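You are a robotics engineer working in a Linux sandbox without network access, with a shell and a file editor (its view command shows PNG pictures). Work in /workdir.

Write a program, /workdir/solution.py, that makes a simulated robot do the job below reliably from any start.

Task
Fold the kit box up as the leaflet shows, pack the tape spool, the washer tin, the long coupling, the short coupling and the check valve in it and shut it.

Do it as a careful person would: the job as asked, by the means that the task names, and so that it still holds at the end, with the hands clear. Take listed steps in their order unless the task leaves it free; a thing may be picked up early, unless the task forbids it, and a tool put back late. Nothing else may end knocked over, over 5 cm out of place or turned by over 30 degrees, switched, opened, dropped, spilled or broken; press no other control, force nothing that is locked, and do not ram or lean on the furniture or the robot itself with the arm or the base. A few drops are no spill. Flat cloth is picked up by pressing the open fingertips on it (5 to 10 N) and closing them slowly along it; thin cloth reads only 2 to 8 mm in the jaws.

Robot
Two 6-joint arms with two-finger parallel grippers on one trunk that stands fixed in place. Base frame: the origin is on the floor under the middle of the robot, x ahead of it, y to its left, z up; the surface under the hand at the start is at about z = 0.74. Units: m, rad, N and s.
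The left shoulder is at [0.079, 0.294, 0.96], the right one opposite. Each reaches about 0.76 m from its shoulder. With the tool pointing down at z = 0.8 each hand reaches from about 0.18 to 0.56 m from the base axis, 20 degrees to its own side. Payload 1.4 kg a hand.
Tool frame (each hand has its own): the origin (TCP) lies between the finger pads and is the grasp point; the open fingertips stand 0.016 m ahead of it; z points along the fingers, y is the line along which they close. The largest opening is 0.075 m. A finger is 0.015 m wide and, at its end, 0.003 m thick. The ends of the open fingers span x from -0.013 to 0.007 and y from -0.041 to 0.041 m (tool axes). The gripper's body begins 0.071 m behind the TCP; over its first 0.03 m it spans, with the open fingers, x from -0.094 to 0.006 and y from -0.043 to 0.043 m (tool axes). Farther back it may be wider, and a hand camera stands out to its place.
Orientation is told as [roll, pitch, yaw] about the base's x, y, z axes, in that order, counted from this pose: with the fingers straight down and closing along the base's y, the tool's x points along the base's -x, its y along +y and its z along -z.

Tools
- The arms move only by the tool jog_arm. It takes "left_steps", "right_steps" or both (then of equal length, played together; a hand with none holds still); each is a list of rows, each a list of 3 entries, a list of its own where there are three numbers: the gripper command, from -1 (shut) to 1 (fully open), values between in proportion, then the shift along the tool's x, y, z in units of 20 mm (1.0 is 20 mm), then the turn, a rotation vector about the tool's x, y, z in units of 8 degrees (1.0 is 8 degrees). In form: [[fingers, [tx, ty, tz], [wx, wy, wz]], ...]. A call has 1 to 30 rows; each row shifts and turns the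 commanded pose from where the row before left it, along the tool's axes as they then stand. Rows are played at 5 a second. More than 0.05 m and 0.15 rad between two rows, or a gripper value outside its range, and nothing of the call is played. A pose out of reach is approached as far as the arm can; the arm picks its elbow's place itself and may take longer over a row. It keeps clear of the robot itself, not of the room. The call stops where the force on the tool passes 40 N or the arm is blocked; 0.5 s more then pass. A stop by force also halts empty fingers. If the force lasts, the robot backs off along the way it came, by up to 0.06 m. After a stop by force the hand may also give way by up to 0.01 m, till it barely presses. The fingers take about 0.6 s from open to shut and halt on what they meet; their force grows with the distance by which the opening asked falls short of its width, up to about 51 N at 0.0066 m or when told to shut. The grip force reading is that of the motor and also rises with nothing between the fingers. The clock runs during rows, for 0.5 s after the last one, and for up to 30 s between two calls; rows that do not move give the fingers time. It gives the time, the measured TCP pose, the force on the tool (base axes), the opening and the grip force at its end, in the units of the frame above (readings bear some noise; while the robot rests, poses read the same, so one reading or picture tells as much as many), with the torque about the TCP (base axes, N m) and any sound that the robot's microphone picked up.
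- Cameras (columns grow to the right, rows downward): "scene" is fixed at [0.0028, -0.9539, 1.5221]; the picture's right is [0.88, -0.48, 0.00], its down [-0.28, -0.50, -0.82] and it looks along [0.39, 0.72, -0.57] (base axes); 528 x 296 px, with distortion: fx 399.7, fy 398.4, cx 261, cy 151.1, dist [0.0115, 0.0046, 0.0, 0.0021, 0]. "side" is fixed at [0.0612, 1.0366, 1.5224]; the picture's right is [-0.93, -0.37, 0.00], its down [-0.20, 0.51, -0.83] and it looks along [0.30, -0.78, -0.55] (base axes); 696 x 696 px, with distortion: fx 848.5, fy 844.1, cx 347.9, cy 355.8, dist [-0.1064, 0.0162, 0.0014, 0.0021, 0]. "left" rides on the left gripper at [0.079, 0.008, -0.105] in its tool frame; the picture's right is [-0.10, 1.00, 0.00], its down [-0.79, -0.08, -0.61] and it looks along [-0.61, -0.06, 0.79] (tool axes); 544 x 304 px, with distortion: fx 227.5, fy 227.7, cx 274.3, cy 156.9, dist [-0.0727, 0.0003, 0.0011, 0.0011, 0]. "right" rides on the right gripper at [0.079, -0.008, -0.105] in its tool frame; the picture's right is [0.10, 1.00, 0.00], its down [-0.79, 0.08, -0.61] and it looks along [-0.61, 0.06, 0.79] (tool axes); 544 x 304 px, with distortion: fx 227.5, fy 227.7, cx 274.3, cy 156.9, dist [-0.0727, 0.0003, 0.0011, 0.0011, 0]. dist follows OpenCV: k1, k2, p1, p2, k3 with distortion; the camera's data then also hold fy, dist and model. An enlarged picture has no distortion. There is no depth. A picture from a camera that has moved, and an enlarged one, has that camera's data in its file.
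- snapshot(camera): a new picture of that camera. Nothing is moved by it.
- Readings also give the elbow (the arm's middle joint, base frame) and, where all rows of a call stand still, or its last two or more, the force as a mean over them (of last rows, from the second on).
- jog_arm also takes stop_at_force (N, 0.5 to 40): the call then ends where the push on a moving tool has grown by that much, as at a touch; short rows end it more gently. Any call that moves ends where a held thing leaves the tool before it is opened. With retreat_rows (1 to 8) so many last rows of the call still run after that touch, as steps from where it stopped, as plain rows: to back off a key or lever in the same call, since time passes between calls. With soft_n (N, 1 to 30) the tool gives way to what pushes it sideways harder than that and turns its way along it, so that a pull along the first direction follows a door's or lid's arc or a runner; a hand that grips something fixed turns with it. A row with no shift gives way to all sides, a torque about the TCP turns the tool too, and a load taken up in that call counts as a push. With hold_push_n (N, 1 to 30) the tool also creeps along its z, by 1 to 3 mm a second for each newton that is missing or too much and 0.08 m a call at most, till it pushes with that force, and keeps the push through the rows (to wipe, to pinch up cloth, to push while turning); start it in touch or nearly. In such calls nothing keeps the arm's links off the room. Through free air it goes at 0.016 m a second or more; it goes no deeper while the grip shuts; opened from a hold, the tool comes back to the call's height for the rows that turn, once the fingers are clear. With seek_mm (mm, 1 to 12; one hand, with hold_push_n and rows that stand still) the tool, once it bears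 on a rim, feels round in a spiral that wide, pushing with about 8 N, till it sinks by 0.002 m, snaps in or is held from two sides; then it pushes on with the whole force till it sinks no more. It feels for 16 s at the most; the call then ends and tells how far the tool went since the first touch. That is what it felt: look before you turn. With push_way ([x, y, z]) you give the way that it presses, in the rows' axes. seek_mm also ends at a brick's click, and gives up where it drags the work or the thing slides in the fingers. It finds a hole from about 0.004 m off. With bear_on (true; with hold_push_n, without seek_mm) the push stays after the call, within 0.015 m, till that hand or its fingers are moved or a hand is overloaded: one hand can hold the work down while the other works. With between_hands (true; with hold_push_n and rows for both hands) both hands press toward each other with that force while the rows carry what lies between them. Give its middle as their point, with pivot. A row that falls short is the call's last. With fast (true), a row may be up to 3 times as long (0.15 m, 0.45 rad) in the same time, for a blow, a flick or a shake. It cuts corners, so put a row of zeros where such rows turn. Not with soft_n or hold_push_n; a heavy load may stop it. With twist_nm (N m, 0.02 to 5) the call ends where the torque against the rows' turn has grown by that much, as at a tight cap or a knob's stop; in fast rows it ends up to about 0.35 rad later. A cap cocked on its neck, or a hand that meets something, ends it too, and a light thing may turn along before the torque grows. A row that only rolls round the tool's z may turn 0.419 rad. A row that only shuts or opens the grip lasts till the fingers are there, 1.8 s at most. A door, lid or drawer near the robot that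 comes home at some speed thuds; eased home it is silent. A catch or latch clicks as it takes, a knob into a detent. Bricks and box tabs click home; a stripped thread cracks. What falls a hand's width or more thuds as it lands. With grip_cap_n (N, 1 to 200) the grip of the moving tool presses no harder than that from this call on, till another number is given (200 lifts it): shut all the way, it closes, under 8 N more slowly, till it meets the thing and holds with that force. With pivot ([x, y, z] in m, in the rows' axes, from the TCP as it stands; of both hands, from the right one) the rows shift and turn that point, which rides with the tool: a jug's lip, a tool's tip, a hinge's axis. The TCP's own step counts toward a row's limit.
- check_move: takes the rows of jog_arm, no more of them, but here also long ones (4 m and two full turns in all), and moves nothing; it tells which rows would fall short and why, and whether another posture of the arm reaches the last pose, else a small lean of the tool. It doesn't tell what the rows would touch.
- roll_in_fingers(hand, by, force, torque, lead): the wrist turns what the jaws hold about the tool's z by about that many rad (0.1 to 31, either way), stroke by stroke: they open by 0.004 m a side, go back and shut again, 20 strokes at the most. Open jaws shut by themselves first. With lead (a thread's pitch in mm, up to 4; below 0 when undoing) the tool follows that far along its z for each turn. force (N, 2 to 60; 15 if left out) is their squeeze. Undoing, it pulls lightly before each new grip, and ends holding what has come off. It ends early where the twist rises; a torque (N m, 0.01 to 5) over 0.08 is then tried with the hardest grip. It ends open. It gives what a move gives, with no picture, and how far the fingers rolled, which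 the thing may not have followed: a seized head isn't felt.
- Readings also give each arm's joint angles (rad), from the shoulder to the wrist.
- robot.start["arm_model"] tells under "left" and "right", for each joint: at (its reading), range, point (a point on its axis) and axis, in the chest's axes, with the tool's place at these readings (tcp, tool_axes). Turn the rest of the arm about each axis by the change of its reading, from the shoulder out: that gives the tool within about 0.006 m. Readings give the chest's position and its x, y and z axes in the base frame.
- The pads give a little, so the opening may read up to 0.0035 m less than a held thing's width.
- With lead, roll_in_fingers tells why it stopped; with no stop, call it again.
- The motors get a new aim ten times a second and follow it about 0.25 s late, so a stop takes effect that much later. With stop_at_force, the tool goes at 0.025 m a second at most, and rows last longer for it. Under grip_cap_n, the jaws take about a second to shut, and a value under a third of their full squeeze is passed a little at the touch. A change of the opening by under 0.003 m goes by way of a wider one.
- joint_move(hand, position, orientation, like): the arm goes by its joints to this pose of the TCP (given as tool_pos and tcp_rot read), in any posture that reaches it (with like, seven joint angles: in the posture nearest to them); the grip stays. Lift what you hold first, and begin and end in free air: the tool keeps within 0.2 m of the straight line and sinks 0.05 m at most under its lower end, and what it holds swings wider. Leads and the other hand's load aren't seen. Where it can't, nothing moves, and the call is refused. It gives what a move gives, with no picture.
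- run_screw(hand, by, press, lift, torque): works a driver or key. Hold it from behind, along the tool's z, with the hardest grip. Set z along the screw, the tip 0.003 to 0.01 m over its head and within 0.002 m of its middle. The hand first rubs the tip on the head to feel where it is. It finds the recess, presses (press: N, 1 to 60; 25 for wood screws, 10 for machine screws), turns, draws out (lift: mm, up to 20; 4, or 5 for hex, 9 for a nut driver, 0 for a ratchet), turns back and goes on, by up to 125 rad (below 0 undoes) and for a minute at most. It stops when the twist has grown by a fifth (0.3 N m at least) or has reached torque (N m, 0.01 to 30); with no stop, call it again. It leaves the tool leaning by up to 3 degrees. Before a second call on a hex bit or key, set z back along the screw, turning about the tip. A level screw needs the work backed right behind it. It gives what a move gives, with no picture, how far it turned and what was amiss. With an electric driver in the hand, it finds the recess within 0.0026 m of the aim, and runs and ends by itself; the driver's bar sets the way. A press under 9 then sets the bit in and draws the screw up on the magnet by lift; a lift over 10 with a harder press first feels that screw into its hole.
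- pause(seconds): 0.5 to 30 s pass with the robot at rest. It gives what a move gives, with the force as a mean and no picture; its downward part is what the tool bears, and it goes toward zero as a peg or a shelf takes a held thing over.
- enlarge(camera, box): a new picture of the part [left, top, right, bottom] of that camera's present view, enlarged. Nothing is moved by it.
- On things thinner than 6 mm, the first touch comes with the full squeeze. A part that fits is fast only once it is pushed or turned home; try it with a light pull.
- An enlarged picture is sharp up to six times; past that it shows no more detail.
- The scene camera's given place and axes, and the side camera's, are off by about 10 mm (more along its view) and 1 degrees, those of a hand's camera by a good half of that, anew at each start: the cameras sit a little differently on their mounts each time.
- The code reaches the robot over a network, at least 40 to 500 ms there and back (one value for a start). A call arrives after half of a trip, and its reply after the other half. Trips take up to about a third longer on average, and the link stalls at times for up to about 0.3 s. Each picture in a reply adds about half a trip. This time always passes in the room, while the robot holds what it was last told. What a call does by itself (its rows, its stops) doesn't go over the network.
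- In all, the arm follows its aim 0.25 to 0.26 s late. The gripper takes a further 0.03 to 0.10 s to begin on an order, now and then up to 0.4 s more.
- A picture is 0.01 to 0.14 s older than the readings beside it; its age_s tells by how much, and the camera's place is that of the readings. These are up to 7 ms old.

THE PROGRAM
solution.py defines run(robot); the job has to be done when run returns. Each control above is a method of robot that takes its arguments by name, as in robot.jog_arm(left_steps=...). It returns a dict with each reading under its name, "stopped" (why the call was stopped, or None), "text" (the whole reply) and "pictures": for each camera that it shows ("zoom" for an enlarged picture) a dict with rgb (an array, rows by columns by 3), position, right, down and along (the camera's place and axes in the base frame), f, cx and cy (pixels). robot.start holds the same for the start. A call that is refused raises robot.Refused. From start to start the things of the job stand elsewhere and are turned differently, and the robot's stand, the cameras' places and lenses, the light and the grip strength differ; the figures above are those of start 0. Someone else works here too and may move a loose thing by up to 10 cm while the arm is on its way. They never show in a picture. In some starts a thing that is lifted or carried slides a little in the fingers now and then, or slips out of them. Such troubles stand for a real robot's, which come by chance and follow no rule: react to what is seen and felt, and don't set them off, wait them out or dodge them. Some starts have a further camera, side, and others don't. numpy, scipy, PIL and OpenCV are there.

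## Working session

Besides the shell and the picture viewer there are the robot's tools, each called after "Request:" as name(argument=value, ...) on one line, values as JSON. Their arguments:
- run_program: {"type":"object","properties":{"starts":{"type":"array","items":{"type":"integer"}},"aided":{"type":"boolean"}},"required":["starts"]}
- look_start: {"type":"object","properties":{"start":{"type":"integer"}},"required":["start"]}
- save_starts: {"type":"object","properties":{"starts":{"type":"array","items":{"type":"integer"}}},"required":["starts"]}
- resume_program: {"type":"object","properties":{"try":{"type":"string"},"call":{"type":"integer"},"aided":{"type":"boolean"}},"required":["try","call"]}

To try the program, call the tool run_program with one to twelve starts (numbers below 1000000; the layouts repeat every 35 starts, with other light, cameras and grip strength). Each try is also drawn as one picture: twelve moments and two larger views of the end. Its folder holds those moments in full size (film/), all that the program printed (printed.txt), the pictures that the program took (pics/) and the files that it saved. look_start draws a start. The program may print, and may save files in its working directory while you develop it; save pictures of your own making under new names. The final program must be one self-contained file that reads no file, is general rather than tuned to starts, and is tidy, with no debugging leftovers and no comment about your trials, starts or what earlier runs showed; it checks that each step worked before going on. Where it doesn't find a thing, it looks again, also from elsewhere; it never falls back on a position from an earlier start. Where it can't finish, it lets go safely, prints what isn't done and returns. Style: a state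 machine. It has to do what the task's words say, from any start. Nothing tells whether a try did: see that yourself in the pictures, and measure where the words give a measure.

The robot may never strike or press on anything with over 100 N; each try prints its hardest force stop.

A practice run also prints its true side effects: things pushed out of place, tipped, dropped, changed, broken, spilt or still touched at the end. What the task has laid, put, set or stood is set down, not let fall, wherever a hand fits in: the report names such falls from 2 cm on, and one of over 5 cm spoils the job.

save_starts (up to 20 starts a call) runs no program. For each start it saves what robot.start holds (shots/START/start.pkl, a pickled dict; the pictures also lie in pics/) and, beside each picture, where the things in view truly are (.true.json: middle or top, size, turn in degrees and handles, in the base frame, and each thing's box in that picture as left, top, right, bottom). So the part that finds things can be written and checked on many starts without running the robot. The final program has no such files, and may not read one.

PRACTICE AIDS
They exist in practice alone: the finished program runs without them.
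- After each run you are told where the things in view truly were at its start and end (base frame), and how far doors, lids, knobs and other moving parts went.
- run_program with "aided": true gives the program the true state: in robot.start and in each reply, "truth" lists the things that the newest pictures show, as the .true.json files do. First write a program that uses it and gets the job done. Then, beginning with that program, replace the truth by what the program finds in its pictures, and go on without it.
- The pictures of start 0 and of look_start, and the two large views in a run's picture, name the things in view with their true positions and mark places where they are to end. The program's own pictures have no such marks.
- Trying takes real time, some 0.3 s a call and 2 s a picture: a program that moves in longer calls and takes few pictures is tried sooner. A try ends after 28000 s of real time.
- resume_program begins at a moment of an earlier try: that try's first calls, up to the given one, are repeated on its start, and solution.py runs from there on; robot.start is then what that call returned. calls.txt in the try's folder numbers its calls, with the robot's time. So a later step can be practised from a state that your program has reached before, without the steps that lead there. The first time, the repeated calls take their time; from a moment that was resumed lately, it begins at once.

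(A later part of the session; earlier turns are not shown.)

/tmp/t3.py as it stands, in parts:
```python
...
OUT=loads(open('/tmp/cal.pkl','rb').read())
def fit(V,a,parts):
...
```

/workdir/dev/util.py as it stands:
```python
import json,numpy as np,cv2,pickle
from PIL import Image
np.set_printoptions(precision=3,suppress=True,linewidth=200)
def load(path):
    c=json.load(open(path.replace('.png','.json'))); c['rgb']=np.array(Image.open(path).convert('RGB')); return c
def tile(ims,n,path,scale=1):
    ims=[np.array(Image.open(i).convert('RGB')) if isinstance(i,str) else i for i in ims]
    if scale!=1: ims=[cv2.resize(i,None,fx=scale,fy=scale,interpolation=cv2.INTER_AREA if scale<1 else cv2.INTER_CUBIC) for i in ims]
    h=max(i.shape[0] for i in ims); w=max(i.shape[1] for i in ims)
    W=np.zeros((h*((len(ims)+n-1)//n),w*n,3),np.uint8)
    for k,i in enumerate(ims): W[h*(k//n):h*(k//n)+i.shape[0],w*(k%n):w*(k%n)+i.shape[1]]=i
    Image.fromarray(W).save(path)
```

```bash
cd /workdir; cat dev/src/1_motion.py
```

```text
"""Fold the kit box, pack the five parts in it and shut it.

Lengths are in mm, angles in degrees unless they belong to joints, forces in N.
World axes are those of the robot's base, with z = 0 on the table top.
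"""
import copy
import itertools
import re

import cv2
import numpy as np
from scipy.ndimage import map_coordinates
from scipy.optimize import least_squares
from scipy.spatial.transform import Rotation

TABLE_HEIGHT = 740.0
UP = np.array([0.0, 0.0, 1.0])


class Setback(Exception):
    """A step went wrong; it may be tried again."""


class Dropped(Setback):
    """The carried part has left the fingers."""


# ---------------------------------------------------------------- geometry

def cos_sin(angle):
    return np.cos(np.radians(angle)), np.sin(np.radians(angle))


def wrap(angle):
    return (angle + 180) % 360 - 180


def rotation(vector):
    """Rotation matrix of a rotation vector in radians."""
    return cv2.Rodrigues(np.asarray(vector, float))[0]


def rotation_vector(matrix):
    return Rotation.from_matrix(matrix).as_rotvec()


def spin(axis, angle):
    return rotation(np.radians(angle) * np.asarray(axis, float))


def pose(position=(0, 0, 0), axes=np.eye(3)):
    result = np.eye(4)
    result[:3, :3] = axes
    result[:3, 3] = position
    return result


def inverse(transform):
    axes = transform[:3, :3].T
    return pose(-axes @ transform[:3, 3], axes)


def apply(transform, points):
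    return np.asarray(points, float) @ transform[:3, :3].T + transform[:3, 3]


def about(point, axis, angle):
    """A turn about the line through a point."""
    axes = spin(axis, angle)
    return pose(point - axes @ point, axes)


def nudge(six):
    """The transform of a shift (three values) and a rotation vector (three more)."""
    return pose(six[:3], rotation(six[3:]))


def difference(first, second):
    """The six values whose nudge leads from one pose to another."""
    step = inverse(first) @ second
    return np.r_[step[:3, 3], rotation_vector(step[:3, :3])]


def straight(first, second, stride, twist):
    """Poses after the first up to the second, at most stride mm and twist rad apart."""
    six = difference(first, second)
    count = int(np.ceil(max(np.linalg.norm(six[:3]) / stride, np.linalg.norm(six[3:]) / twist, 1)))
    return [first @ nudge(six * (i + 1) / count) for i in range(count)]


def from_base(position):
    return 1000 * np.asarray(position, float) - TABLE_HEIGHT * UP


def camera_pose(raw):
    axes = np.transpose([raw["right"], raw["down"], raw["along"]])
    return pose(from_base(raw["position"]), rotation(rotation_vector(axes)))


# ---------------------------------------------------------------- the hand

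TOOL_DOWN = np.diag([-1.0, 1.0, -1.0])
TIP = (-1.5, 0, 16)
FULL_OPENING = 75.0
FULL_GRIP = 200


def attitude(yaw, lean=0, tilt=0):
    """Tool axes. Lean moves the wrist toward the camera's side, tilt toward the tool's +y."""
    return spin(UP, yaw) @ TOOL_DOWN @ spin((1, 0, 0), tilt) @ spin((0, -1, 0), lean)


def hand_hulls(opening):
    """Convex pieces of the hand in tool axes; the camera comes last."""
    sections = [(-9, 3, 16), (-24, 7, -8), (-55, 17, -42), (-94, 23, -62), (-94, 23, -75)]
    hulls = [[(x, side * (opening / 2 + y), z) for back, thickness, z in pair
              for x in (back, 6) for y in (0, thickness)]
             for side in (1, -1) for pair in zip(sections, sections[1:])]
    for block in (((-84, 6), (-50, 50), (-90, -71)), ((-73, -15), (-29, 29), (-195, -90)),
                  ((-15, 79), (-8, 8), (-133, -112)), ((69, 102), (-20, 20), (-130, -97))):
        hulls.append(list(itertools.product(*block)))
    return [np.array(hull, float) for hull in hulls]


class Aim:
    """A wanted tool pose, the wrench to exert there, and the opening (None keeps it)."""

    def __init__(self, tool, wrench=np.zeros(6), opening=None):
        self.tool, self.wrench, self.opening = tool, wrench, opening


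class Frame:
    """Axes on the table. With mirror -1, y is reversed and all aims come out mirrored."""

    def __init__(self, x=0.0, y=0.0, yaw=0.0, mirror=1):
        self.x, self.y, self.yaw, self.mirror = x, y, yaw, mirror

    @property
    def transform(self):
        return pose((self.x, self.y, 0), spin(UP, self.yaw) * (1, self.mirror, 1))

    def world(self, points):
        return apply(self.transform, points)

    def local(self, points):
        return apply(inverse(self.transform), points)

    def aim(self, point, axes, by=TIP, force=(0, 0, 0), force_at=None, torque=(0, 0, 0),
            opening=None):
        """Put the tool's point `by` on `point`; axes is a matrix or (yaw, lean, tilt)."""
        own, flip = self.transform[:3, :3], np.array([1, self.mirror, 1])
        axes = own @ (attitude(*axes) if np.ndim(axes) == 1 else axes) * flip
        force = own @ force
        lever = axes @ (flip * (by if force_at is None else force_at)) / 1000
        wrench = np.r_[force, np.cross(lever, force) + self.mirror * own @ torque]
        return Aim(pose(self.world(point) - axes @ (flip * by), axes), wrench, opening)


# ---------------------------------------------------------------- the arms

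JOINTS = [0, 1, 3, 4, 5, 6]
STIFFNESS = np.array([80.0, 80, 80, 10, 10, 10])                # N m per rad
FRICTION_LAG = np.array([6, 6.5, 6.5, 19, 17, 12]) / 1000       # rad
LOADED_LAG = np.array([0, 2.1, 2.3, 3, 3, 0]) / 1000            # rad per N m borne
DROOP = np.array([0, -0.42, 0, -3, 0, 0]) / 1000                # rad per N m of weight
FLEX = np.array([0, 0, 0, 12, 0, 0]) / 1000                     # the same, unseen by the motors
LONGEST_LEAD = 118                                              # of the command over the tool
TRUNK_FRONT = 178


class Arm:
    """Kinematics, calibration and command state of one soft arm."""

    def __init__(self, name, start):
        model = start["arm_model"][name]
        chest = from_base(start["chest position"]).round()
        self.name = name
        self.side = 1 if name == "left" else -1
        self.zero = np.array(model["at"])[JOINTS]
        self.limits = np.array(model["range"])[JOINTS]
        self.points = 1000 * np.array(model["point"])[JOINTS] + chest
        self.axes = np.array(model["axis"])[JOINTS]
        self.axes /= np.linalg.norm(self.axes, axis=1)[:, None]
        self.tool_at_zero = pose(1000 * np.array(model["tcp"]) + chest,
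                                 rotation(rotation_vector(np.transpose(model["tool_axes"]))))
        self.offsets = np.zeros(6)          # true minus read joint angles
        self.mount_error = np.zeros(6)      # of the camera on the hand
        self.read(start)
        self.mount = inverse(self.reported) @ camera_pose(start["pictures"][name])
        self.opening = self.gap
        self.heading = np.zeros(6)
        self.resume()

    def forward(self, joints):
        """Tool pose, Jacobian (m and rad) and joint points."""
        turned, shifted, axes, points = np.eye(3), np.zeros(3), [], []
        for axis, point, angle in zip(self.axes, self.points, joints - self.zero):
            axes.append(turned @ axis)
            points.append(turned @ point + shifted)
            turned = turned @ rotation(axis * angle)
            shifted = points[-1] - turned @ point
        tool = pose(shifted, turned) @ self.tool_at_zero
        axes, points = np.array(axes), np.array(points)
        return tool, np.vstack([np.cross(axes, tool[:3, 3] - points).T / 1000, axes.T]), points

    def solve(self, tool, joints=None):
        """Joint angles nearest to a tool pose, and whether they reach it."""
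        if joints is None:
            wrist = apply(tool, (-44, 0, -190)) - self.points[0]
            azimuth = np.arctan2(wrist[1], wrist[0])
            yaw = np.arctan2(-tool[1, 0] - tool[0, 1], tool[1, 1] - tool[0, 0])
            roll = np.radians(wrap(np.degrees(yaw - azimuth)))
            joints = np.array([-azimuth, 0.6, 1.6, 0.8, 1.57, roll])
        for _ in range(25):
            reached, jacobian, _ = self.forward(joints)
            miss = np.r_[(tool - reached)[:3, 3] / 1000,
                         rotation_vector(tool[:3, :3] @ reached[:3, :3].T)]
            if np.abs(miss).max() < 1e-6:
                break
            step = np.linalg.solve(jacobian.T @ jacobian + 1e-5 * np.eye(6), jacobian.T @ miss)
            joints = np.clip(joints + step / max(1, np.abs(step).max() / 0.3), *self.limits.T)
        return joints, np.abs(miss).max() < 2e-3

    def leeway(self, aim):
        """How far (rad) the joints stay from their limits; below 0 if the aim can't be taken."""
        joints, reached = self.solve(aim.tool)
        hand = apply(aim.tool, np.vstack(hand_hulls(aim.opening or 0)))
        if not reached or hand[hand[:, 2] < 200, 0].min(initial=np.inf) < TRUNK_FRONT:
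            return -1
        joints = joints - self.offsets
        return min((joints - self.limits[:, 0] - (0, 0, 0.3, 0, 0, 0)).min(),
                   (self.limits[:, 1] - joints).min())

    def weight(self, joints):
        """Torque of gravity on each joint."""
        tool, jacobian, points = self.forward(joints)
        masses = [0, 1.4, 1.0, 0.45, 0.4, 0.7]
        centres = np.vstack([(points[:4] + points[1:5]) / 2, points[5], apply(tool, (-40, 0, -95))])
        moments = [masses[i:] @ (centres[i:] - points[i]) for i in range(6)]
        return (jacobian[3:].T * np.cross(moments, -0.00981 * UP)).sum(axis=1)

    def misreading(self, joints):
        return self.offsets + FLEX * self.weight(joints)

    def read(self, reply):
        """Take in the readings of a reply."""
        turned = Rotation.from_euler("xyz", reply[self.name + "_tcp_rot"]).as_matrix()
        self.joints = np.array(reply[self.name + "_joint angles"])[JOINTS]
        self.report(pose(from_base(reply[self.name + "_tool_pos"]), turned @ TOOL_DOWN))
        self.gap = 1000 * reply[self.name + "_opening"]
        self.squeeze = reply[self.name + "_gripper_force"]

    def report(self, reported):
        """Work out the true tool pose from the one that the motors report."""
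        self.reported = reported
        self.joints = self.solve(reported, self.joints)[0]
        self.tool = self.forward(self.joints + self.misreading(self.joints))[0]

    def resume(self):
        """Go on from the measured pose, as the controller does after a stop."""
        self.command = self.reported
        self.wrench = np.zeros(6)
        self.wanted = self.joints

    @property
    def target(self):
        """The true pose that was last aimed at."""
        return self.forward(self.wanted + self.misreading(self.wanted))[0]

    def lead(self, joints, wrench):
        """How far the command must lead the joints to beat friction and exert a wrench."""
        jacobian, weight = self.forward(joints)[1], self.weight(joints)
        torque = jacobian.T @ wrench
        torque /= max(1, 1000 * np.linalg.norm(jacobian[:3] @ (torque / STIFFNESS)) / LONGEST_LEAD)
        lag = FRICTION_LAG + LOADED_LAG * np.abs(weight - torque)
        return lag * self.heading + DROOP * weight + torque / STIFFNESS

    def plan(self, aims, stride, twist):
        """Commands (pose, opening), one a row, that take the tool through the aims."""
        rows, command = [], self.command
        for aim in aims:
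            path = straight(self.target, aim.tool, stride, twist)
            if aim.opening is not None:
                self.opening = aim.opening
            for tool, wrench in zip(path, np.linspace(self.wrench, aim.wrench, len(path) + 1)[1:]):
                misreading = self.misreading(self.wanted)
                joints, reached = self.solve(tool, self.wanted + misreading)
                if not reached:
                    raise Setback(f"the {self.name} hand can't reach {tool[:3, 3].round()}")
                joints = joints - misreading
                moving = np.abs(joints - self.wanted) > 3e-4
                self.heading = np.where(moving, np.sign(joints - self.wanted), self.heading)
                stops = [(joints, wrench)] if rows else [(self.wanted, self.wrench), (joints, wrench)]
                for self.wanted, self.wrench in stops:
                    ahead = self.forward(self.wanted + self.lead(self.wanted, self.wrench))[0]
                    rows += [(step, self.opening) for step in straight(command, ahead, 45, 0.14)]
                    command = ahead
        return rows + rows[-1:]


class Driver:
    """Plays planned moves on the robot and keeps both arms' readings current."""

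    def __init__(self, robot):
        self.robot = robot
        self.arms = [Arm(name, robot.start) for name in ("left", "right")]
        self.clicks = 0

    def other(self, arm):
        return self.arms[arm is self.arms[0]]

    def call(self, control, **arguments):
        try:
            reply = getattr(self.robot, control)(**arguments)
        except self.robot.Refused as refusal:
            raise Setback(f"{control} was refused: {refusal}") from None
        self.clicks += sum(line.count("click") for line in reply["text"].split("\n")
                           if "heard" in line)
        return reply

    def move(self, ways, stride=20, twist=None, grip=None, carrying=False):
        """Take each arm through its list of aims; stride and twist are per row."""
        twist = twist or min(0.1, stride / 125)
        before = {arm: dict(vars(arm)) for arm in ways}
        try:
            plans = {arm: arm.plan(aims, stride, twist) for arm, aims in ways.items()}
        except Setback:
            for arm in ways:
                vars(arm).update(before[arm])
            raise
        stops = 0
        while any(plans.values()):
            count = min(30, max(map(len, plans.values())))
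            row = self.play(plans, count, grip)
            if row is None:
                plans = {arm: rows[count:] or rows[:0] for arm, rows in plans.items()}
                continue
            stops += 1
            if carrying or stops > 3:
                for arm in self.arms:
                    arm.resume()
                raise (Dropped if carrying else Setback)("a move was stopped")
            plans = self.rejoin(plans, row)

    def play(self, plans, count, grip):
        """Play the first rows of the plans; returns the row of a stop, or None."""
        arguments = {} if grip is None else {"grip_cap_n": grip}
        last = {}
        for arm, rows in plans.items():
            steps, last[arm] = [], arm.command
            for command, opening in (rows + (rows[-1:] or [(arm.command, arm.opening)]) * count)[:count]:
                six, last[arm] = difference(last[arm], command), command
                steps.append([float(np.clip(2 * opening / FULL_OPENING - 1, -1, 1)),
                              (six[:3] / 20).tolist(), (np.degrees(six[3:]) / 8).tolist()])
            arguments[arm.name + "_steps"] = steps
        reply = self.call("jog_arm", **arguments)
        for arm in self.arms:
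            arm.read(reply)
        for arm in plans:
            arm.command = last[arm]
        if reply["stopped"]:
            found = re.search(r"stopped in row (\d+)", reply["text"])
            return int(found[1]) if found else count
        if "out of reach" in reply["text"]:
            for arm in plans:
                arm.resume()
            raise Setback("a move fell short")
        return None

    def rejoin(self, plans, row):
        """A stop slackens both arms: plans that lead back to their commands and go on."""
        rests, joins = {}, {}
        for arm in self.arms:
            rows = plans.get(arm) or [(arm.command, arm.opening)]
            rests[arm] = rows[min(row, len(rows) - 1):]
            arm.command = arm.reported
            joins[arm] = straight(arm.command, rests[arm][0][0], 30, 0.1)
        count = max(map(len, joins.values()))
        return {arm: [(command, rests[arm][0][1]) for command in
                      [arm.command] * (count - len(joins[arm])) + joins[arm]] + rests[arm]
                for arm in self.arms}

    def travel(self, arm, aim, carrying=False):
        """Swing through free air by way of the joints, no lower than the lower end."""
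        first, (last, reached) = arm.wanted + arm.misreading(arm.wanted), arm.solve(aim.tool)
        if not reached:
            raise Setback(f"the {arm.name} hand can't reach {aim.tool[:3, 3].round()}")
        lowest = min(arm.target[2, 3], aim.tool[2, 3])
        corners = np.vstack(hand_hulls(arm.opening))
        aims = []
        for joints in np.linspace(first, last, int(np.abs(last - first).max() / 0.35) + 2)[1:-1]:
            tool = arm.forward(joints)[0]
            tool[0, 3] += max(0, TRUNK_FRONT + 8 - apply(tool, corners)[:, 0].min())
            tool[2, 3] = max(tool[2, 3], lowest)
            aims.append(Aim(tool, opening=aim.opening))
        self.move({arm: aims + [aim]}, 35, 0.13, None if carrying else FULL_GRIP, carrying)

    def photograph(self, arm):
        """A picture from the arm's hand camera."""
        raw = self.call("snapshot", camera=arm.name)["pictures"][arm.name]
        arm.report(camera_pose(raw) @ inverse(arm.mount))
        other = self.other(arm)
        links = other.forward(other.joints + other.offsets)[2]
        cube = np.array(list(itertools.product((-38, 38), repeat=3)))
        blockers = ([apply(arm.tool, hull) for hull in hand_hulls(arm.gap)[:-3]]
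                    + [apply(other.tool, hull) for hull in hand_hulls(other.gap)]
                    + [np.vstack([links[i] + cube, links[i + 1] + cube]) for i in (2, 3, 4)])
        return Picture(raw, arm.tool @ arm.mount @ nudge(arm.mount_error), blockers)
```

```bash
cd /workdir; cat dev/src/2_vision.py; cat dev/src/3_job.py dev/src/9_dev.py
```

```text
# ---------------------------------------------------------------- the box

CARD = 3.0
WALL = 51.0             # height of the walls
FLAP = 43.0             # width of the lid's wings and flap
HALF_X, HALF_Y = 91.5, 76.5
LID_START, LID_END, WING_X = 127.5, 270.5, 86.9


def describe_blank():
    """Hinges (parent, point, axis) and panel outlines of the flat blank.

    The origin is the middle of the base, y points to the lid and x away from the robot.
    """
    def rectangle(x0, x1, y0, y1):
        return [(x0, y0), (x1, y0), (x1, y1), (x0, y1)]

    hinges = {"front": ("base", (0, -HALF_Y), (-1, 0)), "top": ("front", (0, -127.5), (-1, 0)),
              "inner": ("top", (0, -134.2), (-1, 0)), "back": ("base", (0, HALF_Y), (1, 0)),
              "lid": ("back", (0, LID_START), (1, 0)), "flap": ("lid", (0, LID_END), (1, 0))}
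    panels = [("base", rectangle(-HALF_X, HALF_X, -HALF_Y, HALF_Y)),
              ("front", rectangle(-93, 93, -127.5, -HALF_Y)),
              ("top", rectangle(-89.5, 89.5, -134.2, -127.5)),
              ("inner", [(-86.5, -182.5), (86.5, -182.5), (89, -134.2), (-89, -134.2)]),
              ("back", rectangle(-91.3, 91.3, HALF_Y, LID_START)),
              ("lid", rectangle(-88, 88, LID_START, LID_END)),
              ("flap", [(-82.5, LID_END), (82.5, LID_END), (70.5, 313.3), (-70.5, 313.3)])]
    wing = [(WING_X, 134), (96, 136), (104.5, 141.5), (113, 151), (121.5, 164), (130, 181),
            (130, 247), (WING_X, 264.4)]
    ear = [(95.2, 73), (141, 73), (141, 112), (131, 132), (95.2, 132)]
    for sx in (-1, 1):
        hinges["side", sx] = ("base", (sx * HALF_X, 0), (0, -sx))
        hinges["wing", sx] = ("lid", (sx * WING_X, 0), (0, -sx))
        panels += [(("side", sx), rectangle(sx * HALF_X, sx * 142.2, -73.7, 73.7)),
                   (("wing", sx), np.multiply(wing, (sx, 1))),
                   ("inner", rectangle(sx * 34, sx * 68, -185.7, -175))]
        for sy in (-1, 1):
            hinges["ear", sx, sy] = (("side", sx), (0, sy * 73), (sy, 0))
            panels.append((("ear", sx, sy), np.multiply(ear, (sx, sy))))
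    return hinges, [(name, np.c_[outline, np.full(len(outline), CARD / 2)])
                    for name, outline in panels]


def sample_edges(spacing=5):
    """Panel number, point and direction of samples along all panel edges."""
    samples = []
    for number, (_, outline) in enumerate(PANELS):
        for first, second in zip(outline, np.roll(outline, -1, axis=0)):
            length = np.linalg.norm(second - first)
            count = int(length / spacing) if length > 9 else 0
            samples += [(number, first + (second - first) * (i + 0.5) / count,
                         (second - first) / length) for i in range(count)]
    return [np.array(column) for column in zip(*samples)]


HINGES, PANELS = describe_blank()
EDGE_PANELS, EDGE_POINTS, EDGE_DIRECTIONS = sample_edges()
PANEL_MIDDLES = np.array([outline.mean(axis=0) for _, outline in PANELS])
PANEL_SOLIDS = [np.vstack([outline - UP * CARD / 2, outline + UP * CARD / 2])
                for _, outline in PANELS]


def fold(name, *angles):
    """Where a panel lies in the box's axes, given the hinge angles from the base out to it."""
    if not angles:
        return np.eye(4)
    parent, point, axis = HINGES[name]
    return fold(parent, *angles[:-1]) @ about(np.r_[point, CARD / 2], (*axis, 0), angles[-1])


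class Box(Frame):
    """Place and hinge angles of the box as last seen."""

    def __init__(self, *place):
        super().__init__(*place)
        self.angles = dict.fromkeys(HINGES, 0.0)

    def changed(self, names, values):
        """A copy with another x, y and yaw (the first values) and other angles."""
        result = copy.copy(self)
        result.x, result.y, result.yaw = values[:3]
        result.angles = {**self.angles, **dict(zip(names, values[3:]))}
        return result

    def panel_poses(self):
        poses = {"base": self.transform}
        for name, (parent, _, _) in HINGES.items():
            angle = self.angles[name]
            poses[name] = poses[parent] @ fold(name, angle) if angle else poses[parent]
        return np.array([poses[name] for name, _ in PANELS])

    def solids(self):
        return [apply(*pair) for pair in zip(self.panel_poses(), PANEL_SOLIDS)]


# ---------------------------------------------------------------- seeing

class Picture:
    """An undistorted hand camera picture, balanced so that the table is grey."""

    FOCAL, CENTRE, SIZE = 220.0, np.array([320.0, 186.0]), (640, 360)

    def __init__(self, raw, camera, blockers):
        self.camera = camera
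        lens = np.array([[raw["f"], 0, raw["cx"]], [0, raw.get("fy", raw["f"]), raw["cy"]], [0, 0, 1]])
        ideal = np.array([[self.FOCAL, 0, self.CENTRE[0]], [0, self.FOCAL, self.CENTRE[1]], [0, 0, 1]])
        columns, rows = cv2.initUndistortRectifyMap(
            lens, np.array(raw.get("dist", np.zeros(5)), float), None, ideal, self.SIZE, cv2.CV_32FC1)
        height, width = raw["rgb"].shape[:2]
        hidden = cv2.dilate(self.silhouette(blockers), np.ones((13, 13), np.uint8))
        self.valid = ((columns > 1) & (columns < width - 2) & (rows > 1) & (rows < height - 2)
                      & (hidden == 0))
        rgb = cv2.remap(raw["rgb"].astype(np.float32), columns, rows, cv2.INTER_LINEAR)
        pixels = rgb[self.valid][::7] + 1
        redness = pixels[:, 0] / pixels[:, 2]
        grey = pixels[(redness > 0.8) & (redness < 1.3) & (pixels[:, 1] > 40) & (pixels[:, 1] < 240)]
        if len(grey) > 200:
            rgb *= np.median(grey[:, 1:2] / grey, axis=0)
        self.rgb = rgb
        smooth = cv2.GaussianBlur(rgb, (0, 0), 0.7)
        self.warmth = smooth[..., 0] - smooth[..., 2]
        self.cardness = np.clip((self.warmth / (smooth[..., 0] + 12) - 0.19) / 0.08, -1, 1) * self.valid

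    def project(self, points, camera=None):
        camera = self.camera if camera is None else camera
        seen = (points - camera[:3, 3]) @ camera[:3, :3]
        return self.CENTRE + self.FOCAL * seen[..., :2] / np.maximum(seen[..., 2:], 10)

    def silhouette(self, solids, camera=None):
        """Mask of the pixels that convex solids cover."""
        camera = self.camera if camera is None else camera
        mask = np.zeros(self.SIZE[::-1], np.uint8)
        for solid in solids:
            if ((solid - camera[:3, 3]) @ camera[:3, 2]).max() > 10:
                hull = cv2.convexHull(np.int32(16 * self.project(solid, camera)))
                cv2.fillConvexPoly(mask, hull, 1, shift=4)
        return mask

    def overhead(self, layer, xs, ys, height):
        """A layer of the picture as it lies in a level plane: rows along x, columns along y."""
        grid = np.stack(np.meshgrid(xs, ys, [height], indexing="ij"), axis=-1)[:, :, 0]
        pixels = self.project(grid).astype(np.float32)
        return cv2.remap(layer.astype(np.float32), pixels, None, cv2.INTER_LINEAR)

    def agreement(self, solids):
        """Card pixels less other pixels within the solids' silhouette."""
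        return float(self.cardness[self.silhouette(solids) > 0].sum())

    def match_edges(self, box, camera, reach):
        """Pair samples of the box's outline with card edges up to `reach` pixels away.

        Returns their panels, points on the panels, pixels and normals, and the number in view.
        """
        def sample(layer, pixels, order=1):
            return map_coordinates(layer, [pixels[..., 1], pixels[..., 0]], order=order)

        poses = box.panel_poses()[EDGE_PANELS]
        points, faces = carry(poses, EDGE_POINTS), poses[:, :3, 2]
        pixels = self.project(points, camera)
        along = self.project(carry(poses, EDGE_POINTS + EDGE_DIRECTIONS), camera) - pixels
        normals = along[:, ::-1] * (1, -1) / (np.linalg.norm(along, axis=1)[:, None] + 1e-9)
        inward = self.project(carry(poses, PANEL_MIDDLES[EDGE_PANELS]), camera) - pixels
        normals *= np.where((normals * inward).sum(axis=1) > 0, -1, 1)[:, None]
        facing = np.sign(((camera[:3, 3] - points) * faces).sum(axis=1))[:, None] * CARD / 2
        bulge = ((self.project(points + faces * facing, camera) - pixels) * normals).sum(axis=1)[:, None]
        beyond = pixels + normals * np.abs(bulge)
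        rim = np.where(bulge > 0, 1, RIM)
        pixels = pixels + normals * bulge * rim
        covered, valid = self.silhouette(box.solids(), camera), self.valid.view(np.uint8)
        visible = (points - camera[:3, 3]) @ camera[:3, 2] > 40
        for distance in (2, 4.5):
            visible &= sample(covered, beyond + distance * normals, 0) == 0
        for distance in (-3, 3):
            visible &= sample(valid, pixels + distance * normals, 0) > 0
        steps = np.arange(-reach - 3, reach + 3.01, 0.25)
        lines = pixels[:, None] + normals[:, None] * steps[:, None]
        warmth, cardness = sample(self.warmth, lines), sample(self.cardness, lines)
        drop = ((warmth[:, 8:-16] - warmth[:, 16:-8])
                * (cardness[:, 4:-20] > 0.3) * (cardness[:, 24:] < -0.3))
        found = visible & (drop.max(axis=1) > 8)
        pixels = pixels + normals * steps[12:-12][drop.argmax(axis=1)][:, None]
        local = EDGE_POINTS + UP * facing * rim
        return EDGE_PANELS[found], local[found], pixels[found], normals[found], visible.sum()


RIM = 0.0


def carry(poses, points):
    """Each point by its own pose."""
    return np.einsum("nij,nj->ni", poses[:, :3, :3], points) + poses[:, :3, 3]


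def fit_edges(pictures, layout, values, expected, spread, reaches):
    """Adjust values until the box and cameras of layout(values) fit the card's edges.

    Returns the values, their information matrix and the share of the outline that fits.
    """
    def misses(trial):
        box, cameras = layout(trial)
        poses = box.panel_poses()
        return np.concatenate([
            ((picture.project(carry(poses[panels], points), camera) - pixels) * normals).sum(axis=1)
            for picture, camera, (panels, points, pixels, normals, _)
            in zip(pictures, cameras, matches)])

    spread = np.asarray(spread, float)
    for reach in reaches:
        box, cameras = layout(values)
        matches = [picture.match_edges(box, camera, reach)
                   for picture, camera in zip(pictures, cameras)]
        for _ in range(2):
            miss = misses(values)
            slopes = np.transpose([misses(values + step) - miss
                                   for step in np.diag(spread / 1000)]) * 1000
            change = np.zeros(len(values))
            for _ in range(6):
                weights = 1 / (1 + ((miss + slopes @ change) / (reach / 4)) ** 2)
                information = slopes.T @ (slopes * weights[:, None]) + np.eye(len(values))
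                change = -np.linalg.solve(
                    information, slopes.T @ (weights * miss) + (values - expected) / spread)
            values = values + change * spread
    fitting = (np.abs(misses(values)) < 1.5).sum() / max(40, sum(match[-1] for match in matches))
    return values, information / np.outer(spread, spread), fitting


def locate_camera(picture, box):
    """Camera pose from which the box looks as in the picture, its information, and the fit."""
    values, information, fitting = fit_edges(
        [picture], lambda six: (box, [picture.camera @ nudge(six)]), np.zeros(6), 0,
        [20] * 3 + [0.1] * 3, (30, 20, 12, 6, 3, 2))
    return picture.camera @ nudge(values), information, fitting


def search_blank(picture):
    """The likeliest places of the flat blank, one for each way round."""
    cell = 5
    xs, ys = np.arange(-150, 1000, cell), np.arange(-750, 750, cell)
    chart = picture.overhead(picture.cardness, xs, ys, CARD)
    guesses = []
    for mirror in (1, -1):
        scored = []
        for yaw in range(-90, 90, 4):
            template = np.zeros((141, 141), np.float32)
            for solid in Box(0, 0, yaw, mirror).solids():
                outline = np.int32(16 * (solid[:, 1::-1] / cell + 70))
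                cv2.fillConvexPoly(template, cv2.convexHull(outline), 1, shift=4)
            _, score, _, (column, row) = cv2.minMaxLoc(cv2.matchTemplate(chart, template, cv2.TM_CCORR))
            scored.append((score, xs[row + 70], ys[column + 70], yaw, mirror))
        guesses.append(Box(*max(scored)[1:]))
    return guesses


def fit_box(pictures, box, unsure):
    """The box as the pictures show it, and the share of its outline that fits.

    `unsure` gives the range of each hinge whose angle is to be measured.
    """
    def agreement(values):
        solids = box.changed(names, values).solids()
        return (sum(picture.agreement(solids) for picture in pictures)
                - 2 * np.abs(values - expected)[3:].sum())

    def layout(values):
        wobbles = values[len(expected):].reshape(-1, 2)
        return (box.changed(names, values),
                [picture.camera @ nudge((0, 0, 0, *wobble, 0))
                 for picture, wobble in zip(pictures, wobbles)])

    names = list(unsure)
    expected = np.array([box.x, box.y, box.yaw] + [box.angles[name] for name in names], float)
    best, units = expected, np.eye(len(expected))
    for stride in (24, 10, 4):
        for _ in range(12):
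            steps = [sign * stride * units[i] / (1, 1, 3)[i] for i in range(3) for sign in (1, -1)]
            previous, best = best, max([best] + [best + step for step in steps], key=agreement)
            if best is previous:
                break
        for i, name in enumerate(names if stride < 20 else [], 3):
            angles = np.arange(unsure[name][0], unsure[name][1] + 1, 6)
            best = max([best] + [best + (angle - best[i]) * units[i] for angle in angles], key=agreement)
    still = np.zeros(2 * len(pictures))
    spread = [30, 30, 10] + [np.ptp(unsure[name]) / 6 for name in names] + [0.002] * len(still)
    values, _, fitting = fit_edges(pictures, layout, np.r_[best, still], np.r_[best, still],
                                   spread, (8, 5, 3, 2))
    return box.changed(names, values), fitting


def calibrate(arms, views, box):
    """Find joint offsets, camera mounts and the blank's place from views of the flat blank.

    A view is (arm, joint readings, camera pose relative to the blank, its information).
    Returns the blank and each view's misfit in standard deviations.
    """
    def misfits(values):
        place = box.changed([], values[:3]).transform
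        result = []
        for (arm, joints, camera, _), (flex, whiten) in zip(views, fixed):
            offsets, mount_error = values[3:].reshape(2, 2, 6)[arms.index(arm)]
            expected = arm.forward(joints + offsets + flex)[0] @ arm.mount @ nudge(mount_error)
            result.append(whiten @ difference(place @ camera, expected))
        return np.array(result)

    fixed = []
    for arm, joints, _, information in views:
        noise = np.linalg.inv(information) + np.diag([0.5] * 3 + [0.002] * 3) ** 2
        fixed.append((FLEX * arm.weight(joints), np.linalg.cholesky(np.linalg.inv(noise)).T))
    spread = np.array(([0.04] * 6 + [5] * 3 + [0.01] * 3) * 2)
    start = np.r_[box.x, box.y, box.yaw, np.ravel([(arm.offsets, arm.mount_error) for arm in arms])]
    values = least_squares(lambda values: np.r_[misfits(values).ravel(), values[3:] / spread], start,
                           x_scale=np.r_[5, 5, 1, spread], loss="soft_l1", f_scale=2).x
    for arm, (arm.offsets, arm.mount_error) in zip(arms, values[3:].reshape(2, 2, 6)):
        pass
    return box.changed([], values[:3]), np.abs(misfits(values)).max(axis=1)


VIEW_ATTITUDES = [(0, 5, 0, 420), (-45, 5, 0, 400), (-90, 5, 0, 400), (-100, 25, 0, 330), (-90, 0, -20, 310),
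                  (-90, 0, 25, 310), (-45, 25, 0, 330), (0, 0, 30, 330), (0, 25, 0, 340), (0, -5, -20, 300),
                  (45, 5, 10, 330), (0, 0, 0, 280)]
SURVEY = [((330, 300, 230), (0, 5, 0)), ((420, 330, 210), (10, 28, 0)), ((300, 420, 200), (20, 0, -10)), ((400, 130, 210), (-10, 25, 0))]


class Job:
    def __init__(self, robot):
        self.driver = Driver(robot)
        self.box = None
        self.state = "calibrate"

    def home(self, arm):
        self.driver.travel(arm, Frame(mirror=arm.side).aim((330, 330, 160), (-45,), opening=0))

    def view_of(self, arm, spot, axes, distance):
        frame = Frame(mirror=arm.side)
        sight = np.array([79, 0, -105]) + distance * np.array([-0.37, 0, 0.93])
        aim = frame.aim(frame.local(spot), axes, by=sight, opening=0)
        safe = frame.world((340, 150, 150))
        for _ in range(20):
            if arm.leeway(aim) > 0.12 and apply(aim.tool, np.vstack(hand_hulls(0)))[:, 0].max() < 560:
                return aim
            aim.tool[:3, 3] += 0.12 * (safe - aim.tool[:3, 3])
        return None

    def do_calibrate(self):
        driver, views = self.driver, []
        for arm in sorted(driver.arms, key=lambda arm: -abs(arm.tool[1, 3])):
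            self.home(arm)
        for arm in driver.arms:
            for *axes, distance in VIEW_ATTITUDES:
                spot = self.box.world((0, 60, 0)) if self.box else np.array([430, 0, 0])
                aim = self.view_of(arm, spot, axes, distance)
                if aim is None:
                    continue
                driver.travel(arm, aim)
                picture = driver.photograph(arm)
                found = [(blank, *locate_camera(picture, blank)) for blank in search_blank(picture)]
                blank, camera, information, fitting = max(found, key=lambda entry: entry[-1])
                log(arm.name, axes, blank.x, blank.y, blank.yaw, blank.mirror, [round(f[-1], 2) for f in found])
                if fitting > 0.7:
                    self.box = self.box or blank
                    views.append((arm, arm.joints, inverse(blank.transform) @ camera, information))
            for point, axes in SURVEY:
                driver.travel(arm, Frame(mirror=arm.side).aim(point, axes, opening=0))
                driver.photograph(arm)
            self.home(arm)
        self.box, misfit = calibrate(driver.arms, views, self.box)
        log(vars(self.box), misfit, [(a.offsets, a.mount_error) for a in driver.arms])
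        for arm in driver.arms:
            frame = Frame(*min((self.box.world((x, y, 0))[:2] for x in (-55, 0, 55) for y in (-30, 30, 160, 230)), key=lambda p: np.hypot(*(p - (380, 50 * arm.side)))), 0, arm.side)
            for axes in ((-10, 10, 0), (-90, 12, -10)):
                if arm.leeway(frame.aim((0, 0, 80), axes)) < 0.05: continue
                driver.travel(arm, frame.aim((0, 0, 60), axes))
                driver.move({arm: [frame.aim((0, 0, 10), axes)]})
                for f in (4, 10, 20, 4):
                    driver.move({arm: [frame.aim((0, 0, 1), axes, force=(0, 0, -f))] * 2}, 4)
                    log('touch', arm.name, axes, f, frame.local(apply(arm.tool, TIP)).round(1))
                    if f == 20: driver.photograph(arm)
                driver.move({arm: [frame.aim((0, 0, 80), axes, opening=75)]})
            driver.photograph(arm)
            self.home(arm)
        return None


def run(robot):
    job = Job(robot)
    job.do_calibrate()


# ======================= development harness (not in the final file)
import pickle, base64, io, time, traceback
np.set_printoptions(precision=3, suppress=True, linewidth=200)
LOGF = open('log.txt', 'w')
def log(*a): print(*a, file=LOGF, flush=True)
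class _P(pickle.Pickler):
    def persistent_id(s, o):
        if isinstance(o, Recorder): return 'ROBOT'
        return o.__name__ if isinstance(o, type) and globals().get(o.__name__) is o and o.__module__ == Arm.__module__ else None
class _U(pickle.Unpickler):
    def persistent_load(s, n): return globals().get(n)
def dumps(o):
    f = io.BytesIO(); _P(f).dump(o); return f.getvalue()
def loads(b): return _U(io.BytesIO(b)).load()
REC = dict(calls=[], pics=[], fits=[]); TRUTH = {}
class Recorder:
    def __init__(s, robot):
        s.robot = robot; s.start = robot.start; s.Refused = robot.Refused; s.n = 0; s.job = None; s.clock = 0
        for t in robot.start.get('truth') or []: TRUTH[t['name']] = t
    def __getattr__(s, name):
        def f(**k):
            r = getattr(s.robot, name)(**k); s.n += 1; s.clock = r.get('clock', 0)
            for t in r.get('truth') or []: TRUTH[t['name']] = t
            x = [l for l in r['text'].split('\n') if not l.startswith(('left_', 'right_', 'chest', 'clock')) and 'allow a turn' not in l and 'stops so far' not in l]
            if x and name == 'jog_arm': log('   TEXT', s.n, [l[:170] for l in x])
            arms = {a.name: dict(wanted=a.wanted, heading=a.heading, wrench=a.wrench, command=a.command) for a in s.job.driver.arms} if s.job else None
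            REC['calls'].append(dict(name=name, args=k, arms=arms, r={a: b for a, b in r.items() if a not in ('pictures', 'truth')}))
            return r
        return f
_init = Picture.__init__
def _rec_init(s, raw, camera, blockers):
    _init(s, raw, camera, blockers); s.index = len(REC['pics'])
    REC['pics'].append(dict(raw={k: v for k, v in raw.items() if k != 'rgb'}, camera=camera, blockers=blockers, truth=dict(TRUTH), call=len(REC['calls']) - 1))
Picture.__init__ = _rec_init
def run(robot):
    global ROBOT
    ROBOT = Recorder(robot); t0 = time.time()
    REC['start'] = {k: v for k, v in robot.start.items() if k != 'pictures'}
    try:
        job = ROBOT.job = Job(ROBOT)
        job.do_calibrate()
    except Exception: log(traceback.format_exc()); print('EXC')
    finally:
        log('real', t0, time.time()); REC['job'] = job; open('rec.pkl', 'wb').write(dumps(REC))
```

```bash
cd /workdir; cat /tmp/t2.py; echo ------; cat /tmp/t3.py; echo -----; cat dev/off.py
```

```text
import sys; sys.path.insert(0,'/workdir/dev')
import off
from off import *
def precise(tr):
    b=true_box(tr); M={'kit box':(0,0),'kit box lid flap':(0,291.9),'kit box inner wall':(0,-160),'kit box lid':(0,199.2),'kit box front wall':(0,-102),'kit box back wall':(0,102),'kit box wall top':(0,-130.8)}
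    n=[k for k in M if k in tr]
    return b.changed([],least_squares(lambda x:(b.changed([],x).world([(*M[k],0) for k in n])[:,:2]-[np.array(tr[k]['centre'][:2])*1000 for k in n]).ravel(),[b.x,b.y,b.yaw+.1]).x)
OUT={}
for rim in (0,1,-1):
  off.RIM=rim
  for n in (13,10,2,9):
    R=Run(f'061_start{n}'); box=precise(R.pics[25]['truth']); V=[]
    for i,p in enumerate(R.pics):
        if p['truth']['kit box']['centre'][:2]!=R.pics[0]['truth']['kit box']['centre'][:2]: continue
        h=R.hand(i); a=[x for x in R.job.driver.arms if x.name==h][0]; a.read(R.calls[p['call']-1]['r']); a.report(camera_pose(p['raw'])@inverse(a.mount))
        if np.abs(R.calls[p['call']]['arms'][h]['wrench']).max()>0: continue
        pic=R.picture(i,a.tool@a.mount@nudge(a.mount_error)); cam,info,fit=locate_camera(pic,box)
        m=pic.match_edges(box,cam,2)
        if fit>.85 and len(m[0])>60: V.append(dict(h=h,q=a.joints,cam=cam,info=info,d=R.calls[p['call']]['arms'][h]['heading'],P=carry(box.panel_poses()[m[0]],m[1]),u=m[2],n=m[3],i=i,local=m[1]))
    OUT[rim,n]=(box,V,R.job.driver.arms); print(rim,n,len(V),np.round([box.x,box.y,box.yaw],2))
open('/tmp/cal.pkl','wb').write(dumps(OUT))
------
import sys; sys.path.insert(0,'/workdir/dev')
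from off import *
OUT=loads(open('/tmp/cal.pkl','rb').read())
def fit(V,a,parts):
    G=[a.weight(v['q']) for v in V]; Wh=[np.linalg.cholesky(np.linalg.inv(np.linalg.inv(v['info'])+np.diag([.5]*3+[.002]*3)**2)).T for v in V]; qm=np.mean([v['q'] for v in V],0)
    S=dict(off=[.04]*6,mount=[5]*3+[.01]*3,flex=[1e-6,.005,.005,.04,.04,1e-6],back=[.005]*6,sg=[1e-6,1e-6,1e-6,.005,.005,1e-6],scale=[.02]*6,base=[10]*3+[.02]*3)
    sp=np.concatenate([S[p] for p in parts])
    def r(x):
        X=dict(zip(parts,(x*sp).reshape(-1,6))); g=lambda k:X.get(k,np.zeros(6))
        return np.array([w@difference(v['cam'],nudge(g('base'))@a.forward(v['q']+g('off')+g('flex')*gg+g('back')*v['d']+g('sg')*np.tanh(gg/.03)+g('scale')*(v['q']-qm))[0]@a.mount@nudge(g('mount'))) for v,w,gg in zip(V,Wh,G)]).ravel()
    x=np.zeros(len(sp))
    for _ in range(3):
        r0=r(x); J=np.transpose([(r(x+e*.01)-r0)/.01 for e in np.eye(len(x))]); x=x-np.linalg.solve(J.T@J+np.eye(len(x)),J.T@r0+x)
    return r(x).std(),dict(zip(parts,(x*sp).reshape(-1,6)))
if __name__=='__main__':
  for rim in (0,1,-1):
    for ex in ([],['flex'],['back'],['sg'],['scale'],['base'],['flex','back'],['flex','sg'],['flex','sg','back']):
        if rim and ex not in(['flex','sg','back'],[]): continue
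        F=[fit([v for v in OUT[rim,n][1] if v['h']==a.name],a,['off','mount']+ex) for n in (13,10,2,9) for a in OUT[rim,n][2]]
        print(rim,ex,np.round([f[0] for f in F],2))
    if not rim:
      for f in F: print(*[(f[1][k]*1000).round().astype(int) for k in ('off','flex','sg','back')],f[1]['mount'][:3].round())
-----
"""offline access to recorded runs, with the present sources"""
import os,sys,glob,pickle,json
sys.path.insert(0,'/workdir/dev')
from PIL import Image
from util import tile
os.makedirs('/tmp/off',exist_ok=True); os.chdir('/tmp/off'); STATE=None; STOP=None
exec(''.join(open(f).read() for f in sorted(glob.glob('/workdir/dev/src/*.py'))))
os.chdir('/workdir'); np.set_printoptions(legacy='1.25')
class Run:
    def __init__(s,d):
        s.d=d=glob.glob(f'/workdir/runs/{d}')[0]; s.rec=loads(open(d+'/rec.pkl','rb').read()); s.pics=s.rec['pics']; s.calls=s.rec['calls']; s.job=s.rec['job']
        f=[x for x in sorted(glob.glob(d+'/pics/*.png'),key=lambda x:int(x.split('/')[-1].split('_')[0])) if '/000_' not in x and ('left' in x.split('/')[-1] or 'right' in x.split('/')[-1])]
        s.files=f[len(f)-len(s.pics):]
    def hand(s,i): return s.files[i].split('_')[-1][:-4]
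    def rgb(s,i): return np.array(Image.open(s.files[i]).convert('RGB'))
    def picture(s,i,camera=None):
        p=s.pics[i]; r=Picture(dict(p['raw'],rgb=s.rgb(i)),p['camera'],p['blockers']); REC['pics'].clear()
        if camera is not None: r.camera=camera
        return r
def true_box(tr):
    k=tr['kit box']; m=1 if abs(k['yaw'])<90 else -1
    return Box(k['centre'][0]*1000,k['centre'][1]*1000,k['yaw'] if m>0 else wrap(k['yaw']+180),m)
def draw(p,box=None,camera=None):
    im=np.clip(p.rgb,0,255).astype(np.uint8); im[~p.valid]=im[~p.valid]//2+np.uint8([0,0,70])
    if box is not None:
        for T,(n,o) in zip(box.panel_poses(),PANELS): cv2.polylines(im,[np.int32(16*p.project(apply(T,o),camera))],True,(255,0,0),1,cv2.LINE_AA,4)
    return im
```

```bash
cd /workdir; cat > /tmp/t4.py <<'E'
import sys; sys.path.insert(0,'/tmp')
from t3 import *
for ex in (['base'],['base','back'],['base','flex','back']):
  print(ex)
  for n in (13,10,2,9):
    for a in OUT[0,n][2]:
        V=[v for v in OUT[0,n][1] if v['h']==a.name]
        s,X=fit(V,a,['off','mount']+ex)
        print(n,a.name,len(V),round(s,2),'base',X['base'][:3].round(1),(X['base'][3:]*1000).round(),'off',(X['off']*1000).round(),'mount',X['mount'][:3].round(1),(X['mount'][3:]*1000).round(),*[(X[k]*1000).round() for k in ex[1:]])
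E
python /tmp/t4.py; python - <<'E'
import pickle,numpy as np
np.set_printoptions(precision=4,suppress=True,linewidth=200)
for n in (13,10,2,9):
    s=pickle.load(open(f'/workdir/shots/{n}/start.pkl','rb'))
    print(n,s['chest position'],s['chest axes'])
    m=s['arm_model']['left']; print(np.array(m['point']).ravel(), m['tcp'], m['at'])
E
```

```text
['base']
13 left 15 1.14 base [ -0.4  -5.6 -12.1] [  5. -23.  -2.] off [  5.   5.  -1. -12.  33. -61.] mount [ 4.8  6.5 -3. ] [ 3. -1.  1.]
13 right 14 1.11 base [12.1 -7.  -6. ] [ -7. -18.   9.] off [-15.  -2.  29.  21. -27.  77.] mount [ 4.6  5.3 -5.8] [ 1. 12. 12.]
10 left 15 1.03 base [-4.2  0.3 -9.5] [  7. -22.   5.] off [  4.  12.   3. -40.  -3. -12.] mount [ 1.7  4.1 -8.3] [-5. -8. -6.]
10 right 15 1.09 base [-0.1  2.1 -9.5] [ -8. -15.   0.] off [  0.  -3.  10. -17.  -7. -47.] mount [-5.   5.1 -3.6] [-5.  3.  1.]
2 left 15 1.26 base [ 13.2   4.2 -12.2] [  4. -23. -11.] off [-14.   7.  17.  38. -46. -80.] mount [ 0.5  0.3 -7.5] [-6. -3.  3.]
2 right 12 1.03 base [12.7 -2.5 -6.6] [ -8. -15.  12.] off [ -9.   7.  16.  36.  -3. -26.] mount [ -4.2  10.6 -13.8] [-12.  -0.   1.]
9 left 15 0.98 base [  3.8   2.9 -10.7] [  7. -19.  -1.] off [-10.   3.   8.  -4. -29.  57.] mount [ 2.4 -0.1  4.5] [-3. 10.  2.]
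9 right 13 0.91 base [-0.7 -5.9 -9.4] [-10. -16.  -5.] off [ -9.   4.   1. -30. -61. -12.] mount [4.1 0.9 3.6] [-9.  8.  3.]
['base', 'back']
13 left 15 0.78 base [-1.5 -5.5 -9. ] [  2. -22.  -1.] off [  6.  14.  -6. -15.  33. -61.] mount [ 4.5  5.5 -2.6] [ 3. -0.  2.] [-2. -2. -1. -2. -3. -3.]
13 right 14 0.72 base [10.9 -6.2 -2.5] [ -3. -17.   8.] off [-15.   8.  18.  24. -25.  77.] mount [ 4.6  3.2 -4.5] [ 0. 11. 11.] [-3. -1. -0. -3. -3. -1.]
10 left 15 0.67 base [-5.6  0.2 -7.5] [  4. -20.   6.] off [  4.  20.  -8. -37.  -2. -12.] mount [ 1.7  3.  -8.1] [-5. -7. -5.] [-3. -1. -1. -2. -3. -2.]
10 right 15 0.81 base [-1.2  2.3 -7. ] [ -6. -15.  -1.] off [  1.   4.   5. -18.  -6. -46.] mount [-5.   4.6 -3.5] [-5.  2.  1.] [-3. -2. -1. -2. -2. -2.]
2 left 15 0.62 base [ 12.7   4.2 -10.4] [ -1. -26. -10.] off [-14.  18.   6.  41. -46. -78.] mount [ 0.2 -0.5 -6.8] [-4. -1.  5.] [-3. -2. -1. -4. -3. -2.]
2 right 12 0.64 base [11.9 -2.4 -5.2] [ -7. -17.  11.] off [ -9.  13.   9.  37.  -5. -27.] mount [ -4.1  10.  -12.7] [-11.  -3.  -2.] [-2. -2.  0. -2. -2. -1.]
9 left 15 0.64 base [ 2.6  2.6 -9.3] [  3. -20.   0.] off [-10.  11.  -7.   4. -29.  57.] mount [ 2.1 -2.   5.8] [-4. 11.  3.] [-3. -0. -0. -3. -4. -2.]
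9 right 13 0.73 base [-1.3 -5.6 -8. ] [ -9. -15.  -5.] off [ -9.  10.  -4. -29. -61. -12.] mount [4.  0.1 3.3] [-10.   7.   2.] [-2. -1. -1. -1. -2. -2.]
['base', 'flex', 'back']
13 left 15 0.7 base [-1.7 -5.6 -7.4] [  1. -22.  -1.] off [  6.  12. -16. -14.  34. -61.] mount [ 4.3  4.2 -1.2] [ 2. -0.  2.] [0. 0. 1. 8. 5. 0.] [-2. -2. -1. -1. -3. -2.]
13 right 14 0.59 base [11.6 -6.3 -0.8] [ -3. -18.   9.] off [-15.  -7.  14.  22. -25.  78.] mount [ 4.6  2.  -3. ] [ 0. 11. 11.] [ 0.  1.  1.  9. 12.  0.] [-2. -2. -0. -1. -3. -1.]
10 left 15 0.61 base [-5.4 -0.2 -6.1] [  2. -21.   6.] off [  4.  13. -14. -38.  -1. -12.] mount [ 1.3  2.3 -6.9] [-4. -6. -5.] [0. 1. 1. 5. 9. 0.] [-2. -1. -1. -1. -3. -2.]
10 right 15 0.71 base [-0.5  2.6 -6.7] [ -5. -15.   0.] off [  1.  -5.  20. -16.  -5. -46.] mount [-4.9  3.1 -2.1] [-5.  1.  0.] [ 0.  1. -3. 11. 10. -0.] [-2. -1. -1. -1. -2. -2.]
2 left 15 0.48 base [13.6  3.2 -9.5] [ -4. -26. -11.] off [-15.  -1.   4.  42. -45. -79.] mount [-0.2 -1.4 -5.5] [-4.  0.  6.] [ 0.  1.  1.  5. 12.  0.] [-2. -2. -0. -3. -2. -3.]
2 right 12 0.61 base [11.8 -1.7 -5.5] [ -5. -15.  11.] off [ -9.   6.   1.  40.  -3. -27.] mount [ -4.    9.9 -12.4] [-11.  -2.  -1.] [0. 1. 1. 3. 1. 0.] [-2. -2.  0. -1. -2. -1.]
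9 left 15 0.57 base [ 2.9  2.7 -6.6] [  1. -21.  -0.] off [-10.   9. -12.   0. -29.  57.] mount [ 1.9 -3.1  7.2] [-4. 12.  3.] [ 0.  0.  2.  6. 11. -0.] [-2. -0. -0. -1. -3. -2.]
9 right 13 0.69 base [-1.8 -5.1 -7.6] [ -9. -14.  -6.] off [-10.   5.  -7. -28. -61. -13.] mount [ 3.9 -0.5  3.9] [-10.   7.   2.] [ 0.  0.  0.  5. -4.  0.] [-2. -1. -0. -0. -3. -2.]
13 [-0.0, -0.0, 0.96] [[1.0, 0.0, 0.0], [0.0, 1.0, 0.0], [0.0, 0.0, 1.0]]
[ 0.06    0.3    -0.0409  0.0792  0.3056  0.      0.0792  0.3056  0.      0.113   0.3156  0.2616  0.3526  0.3865  0.2275  0.3881  0.397   0.1522  0.3489  0.3862  0.1182] [0.2999, 0.387, -0.011] [-0.28763, 0.13387, 0.0, 1.81305, 1.22836, 1.59157, -0.27524]
10 [0.0002, 0.0001, 0.9601] [[1.0, 0.0, 0.0], [0.0, 1.0, 0.0], [0.0, 0.0, 1.0]]
[ 0.06    0.3    -0.0409  0.0741  0.2858  0.      0.0741  0.2858  0.      0.1328  0.2271  0.2506  0.3108  0.0489  0.2658  0.3397  0.0201  0.1925  0.3126  0.048   0.1565] [0.2717, 0.0486, 0.0245] [0.78592, 0.32009, 0.0, 1.43065, 1.37305, 1.5865, 0.76829]
2 [-0.0, -0.0001, 0.96] [[1.0, 0.0, 0.0], [0.0, 1.0, 0.0], [0.0, 0.0, 1.0]]
[ 0.06    0.3    -0.0409  0.0768  0.2891  0.      0.0768  0.2891  0.      0.1462  0.2441  0.2507  0.358   0.1071  0.2522  0.3923  0.0849  0.1789  0.3593  0.1055  0.143 ] [0.3162, 0.1033, 0.0117] [0.57456, 0.31887, 0.0, 1.48597, 1.31877, 1.55474, 0.55659]
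9 [0.0001, -0.0002, 0.96] [[1.0, 0.0, 0.0], [0.0, 1.0, 0.0], [0.0, 0.0, 1.0]]
[ 0.06    0.3    -0.0409  0.0785  0.2924  0.      0.0785  0.2924  0.      0.1697  0.2551  0.2449  0.4028  0.1598  0.2315  0.4406  0.1444  0.1582  0.4043  0.1584  0.1222] [0.3613, 0.1557, -0.0091] [0.38816, 0.3824, 0.0, 1.48161, 1.2603, 1.54985, 0.37263]
```

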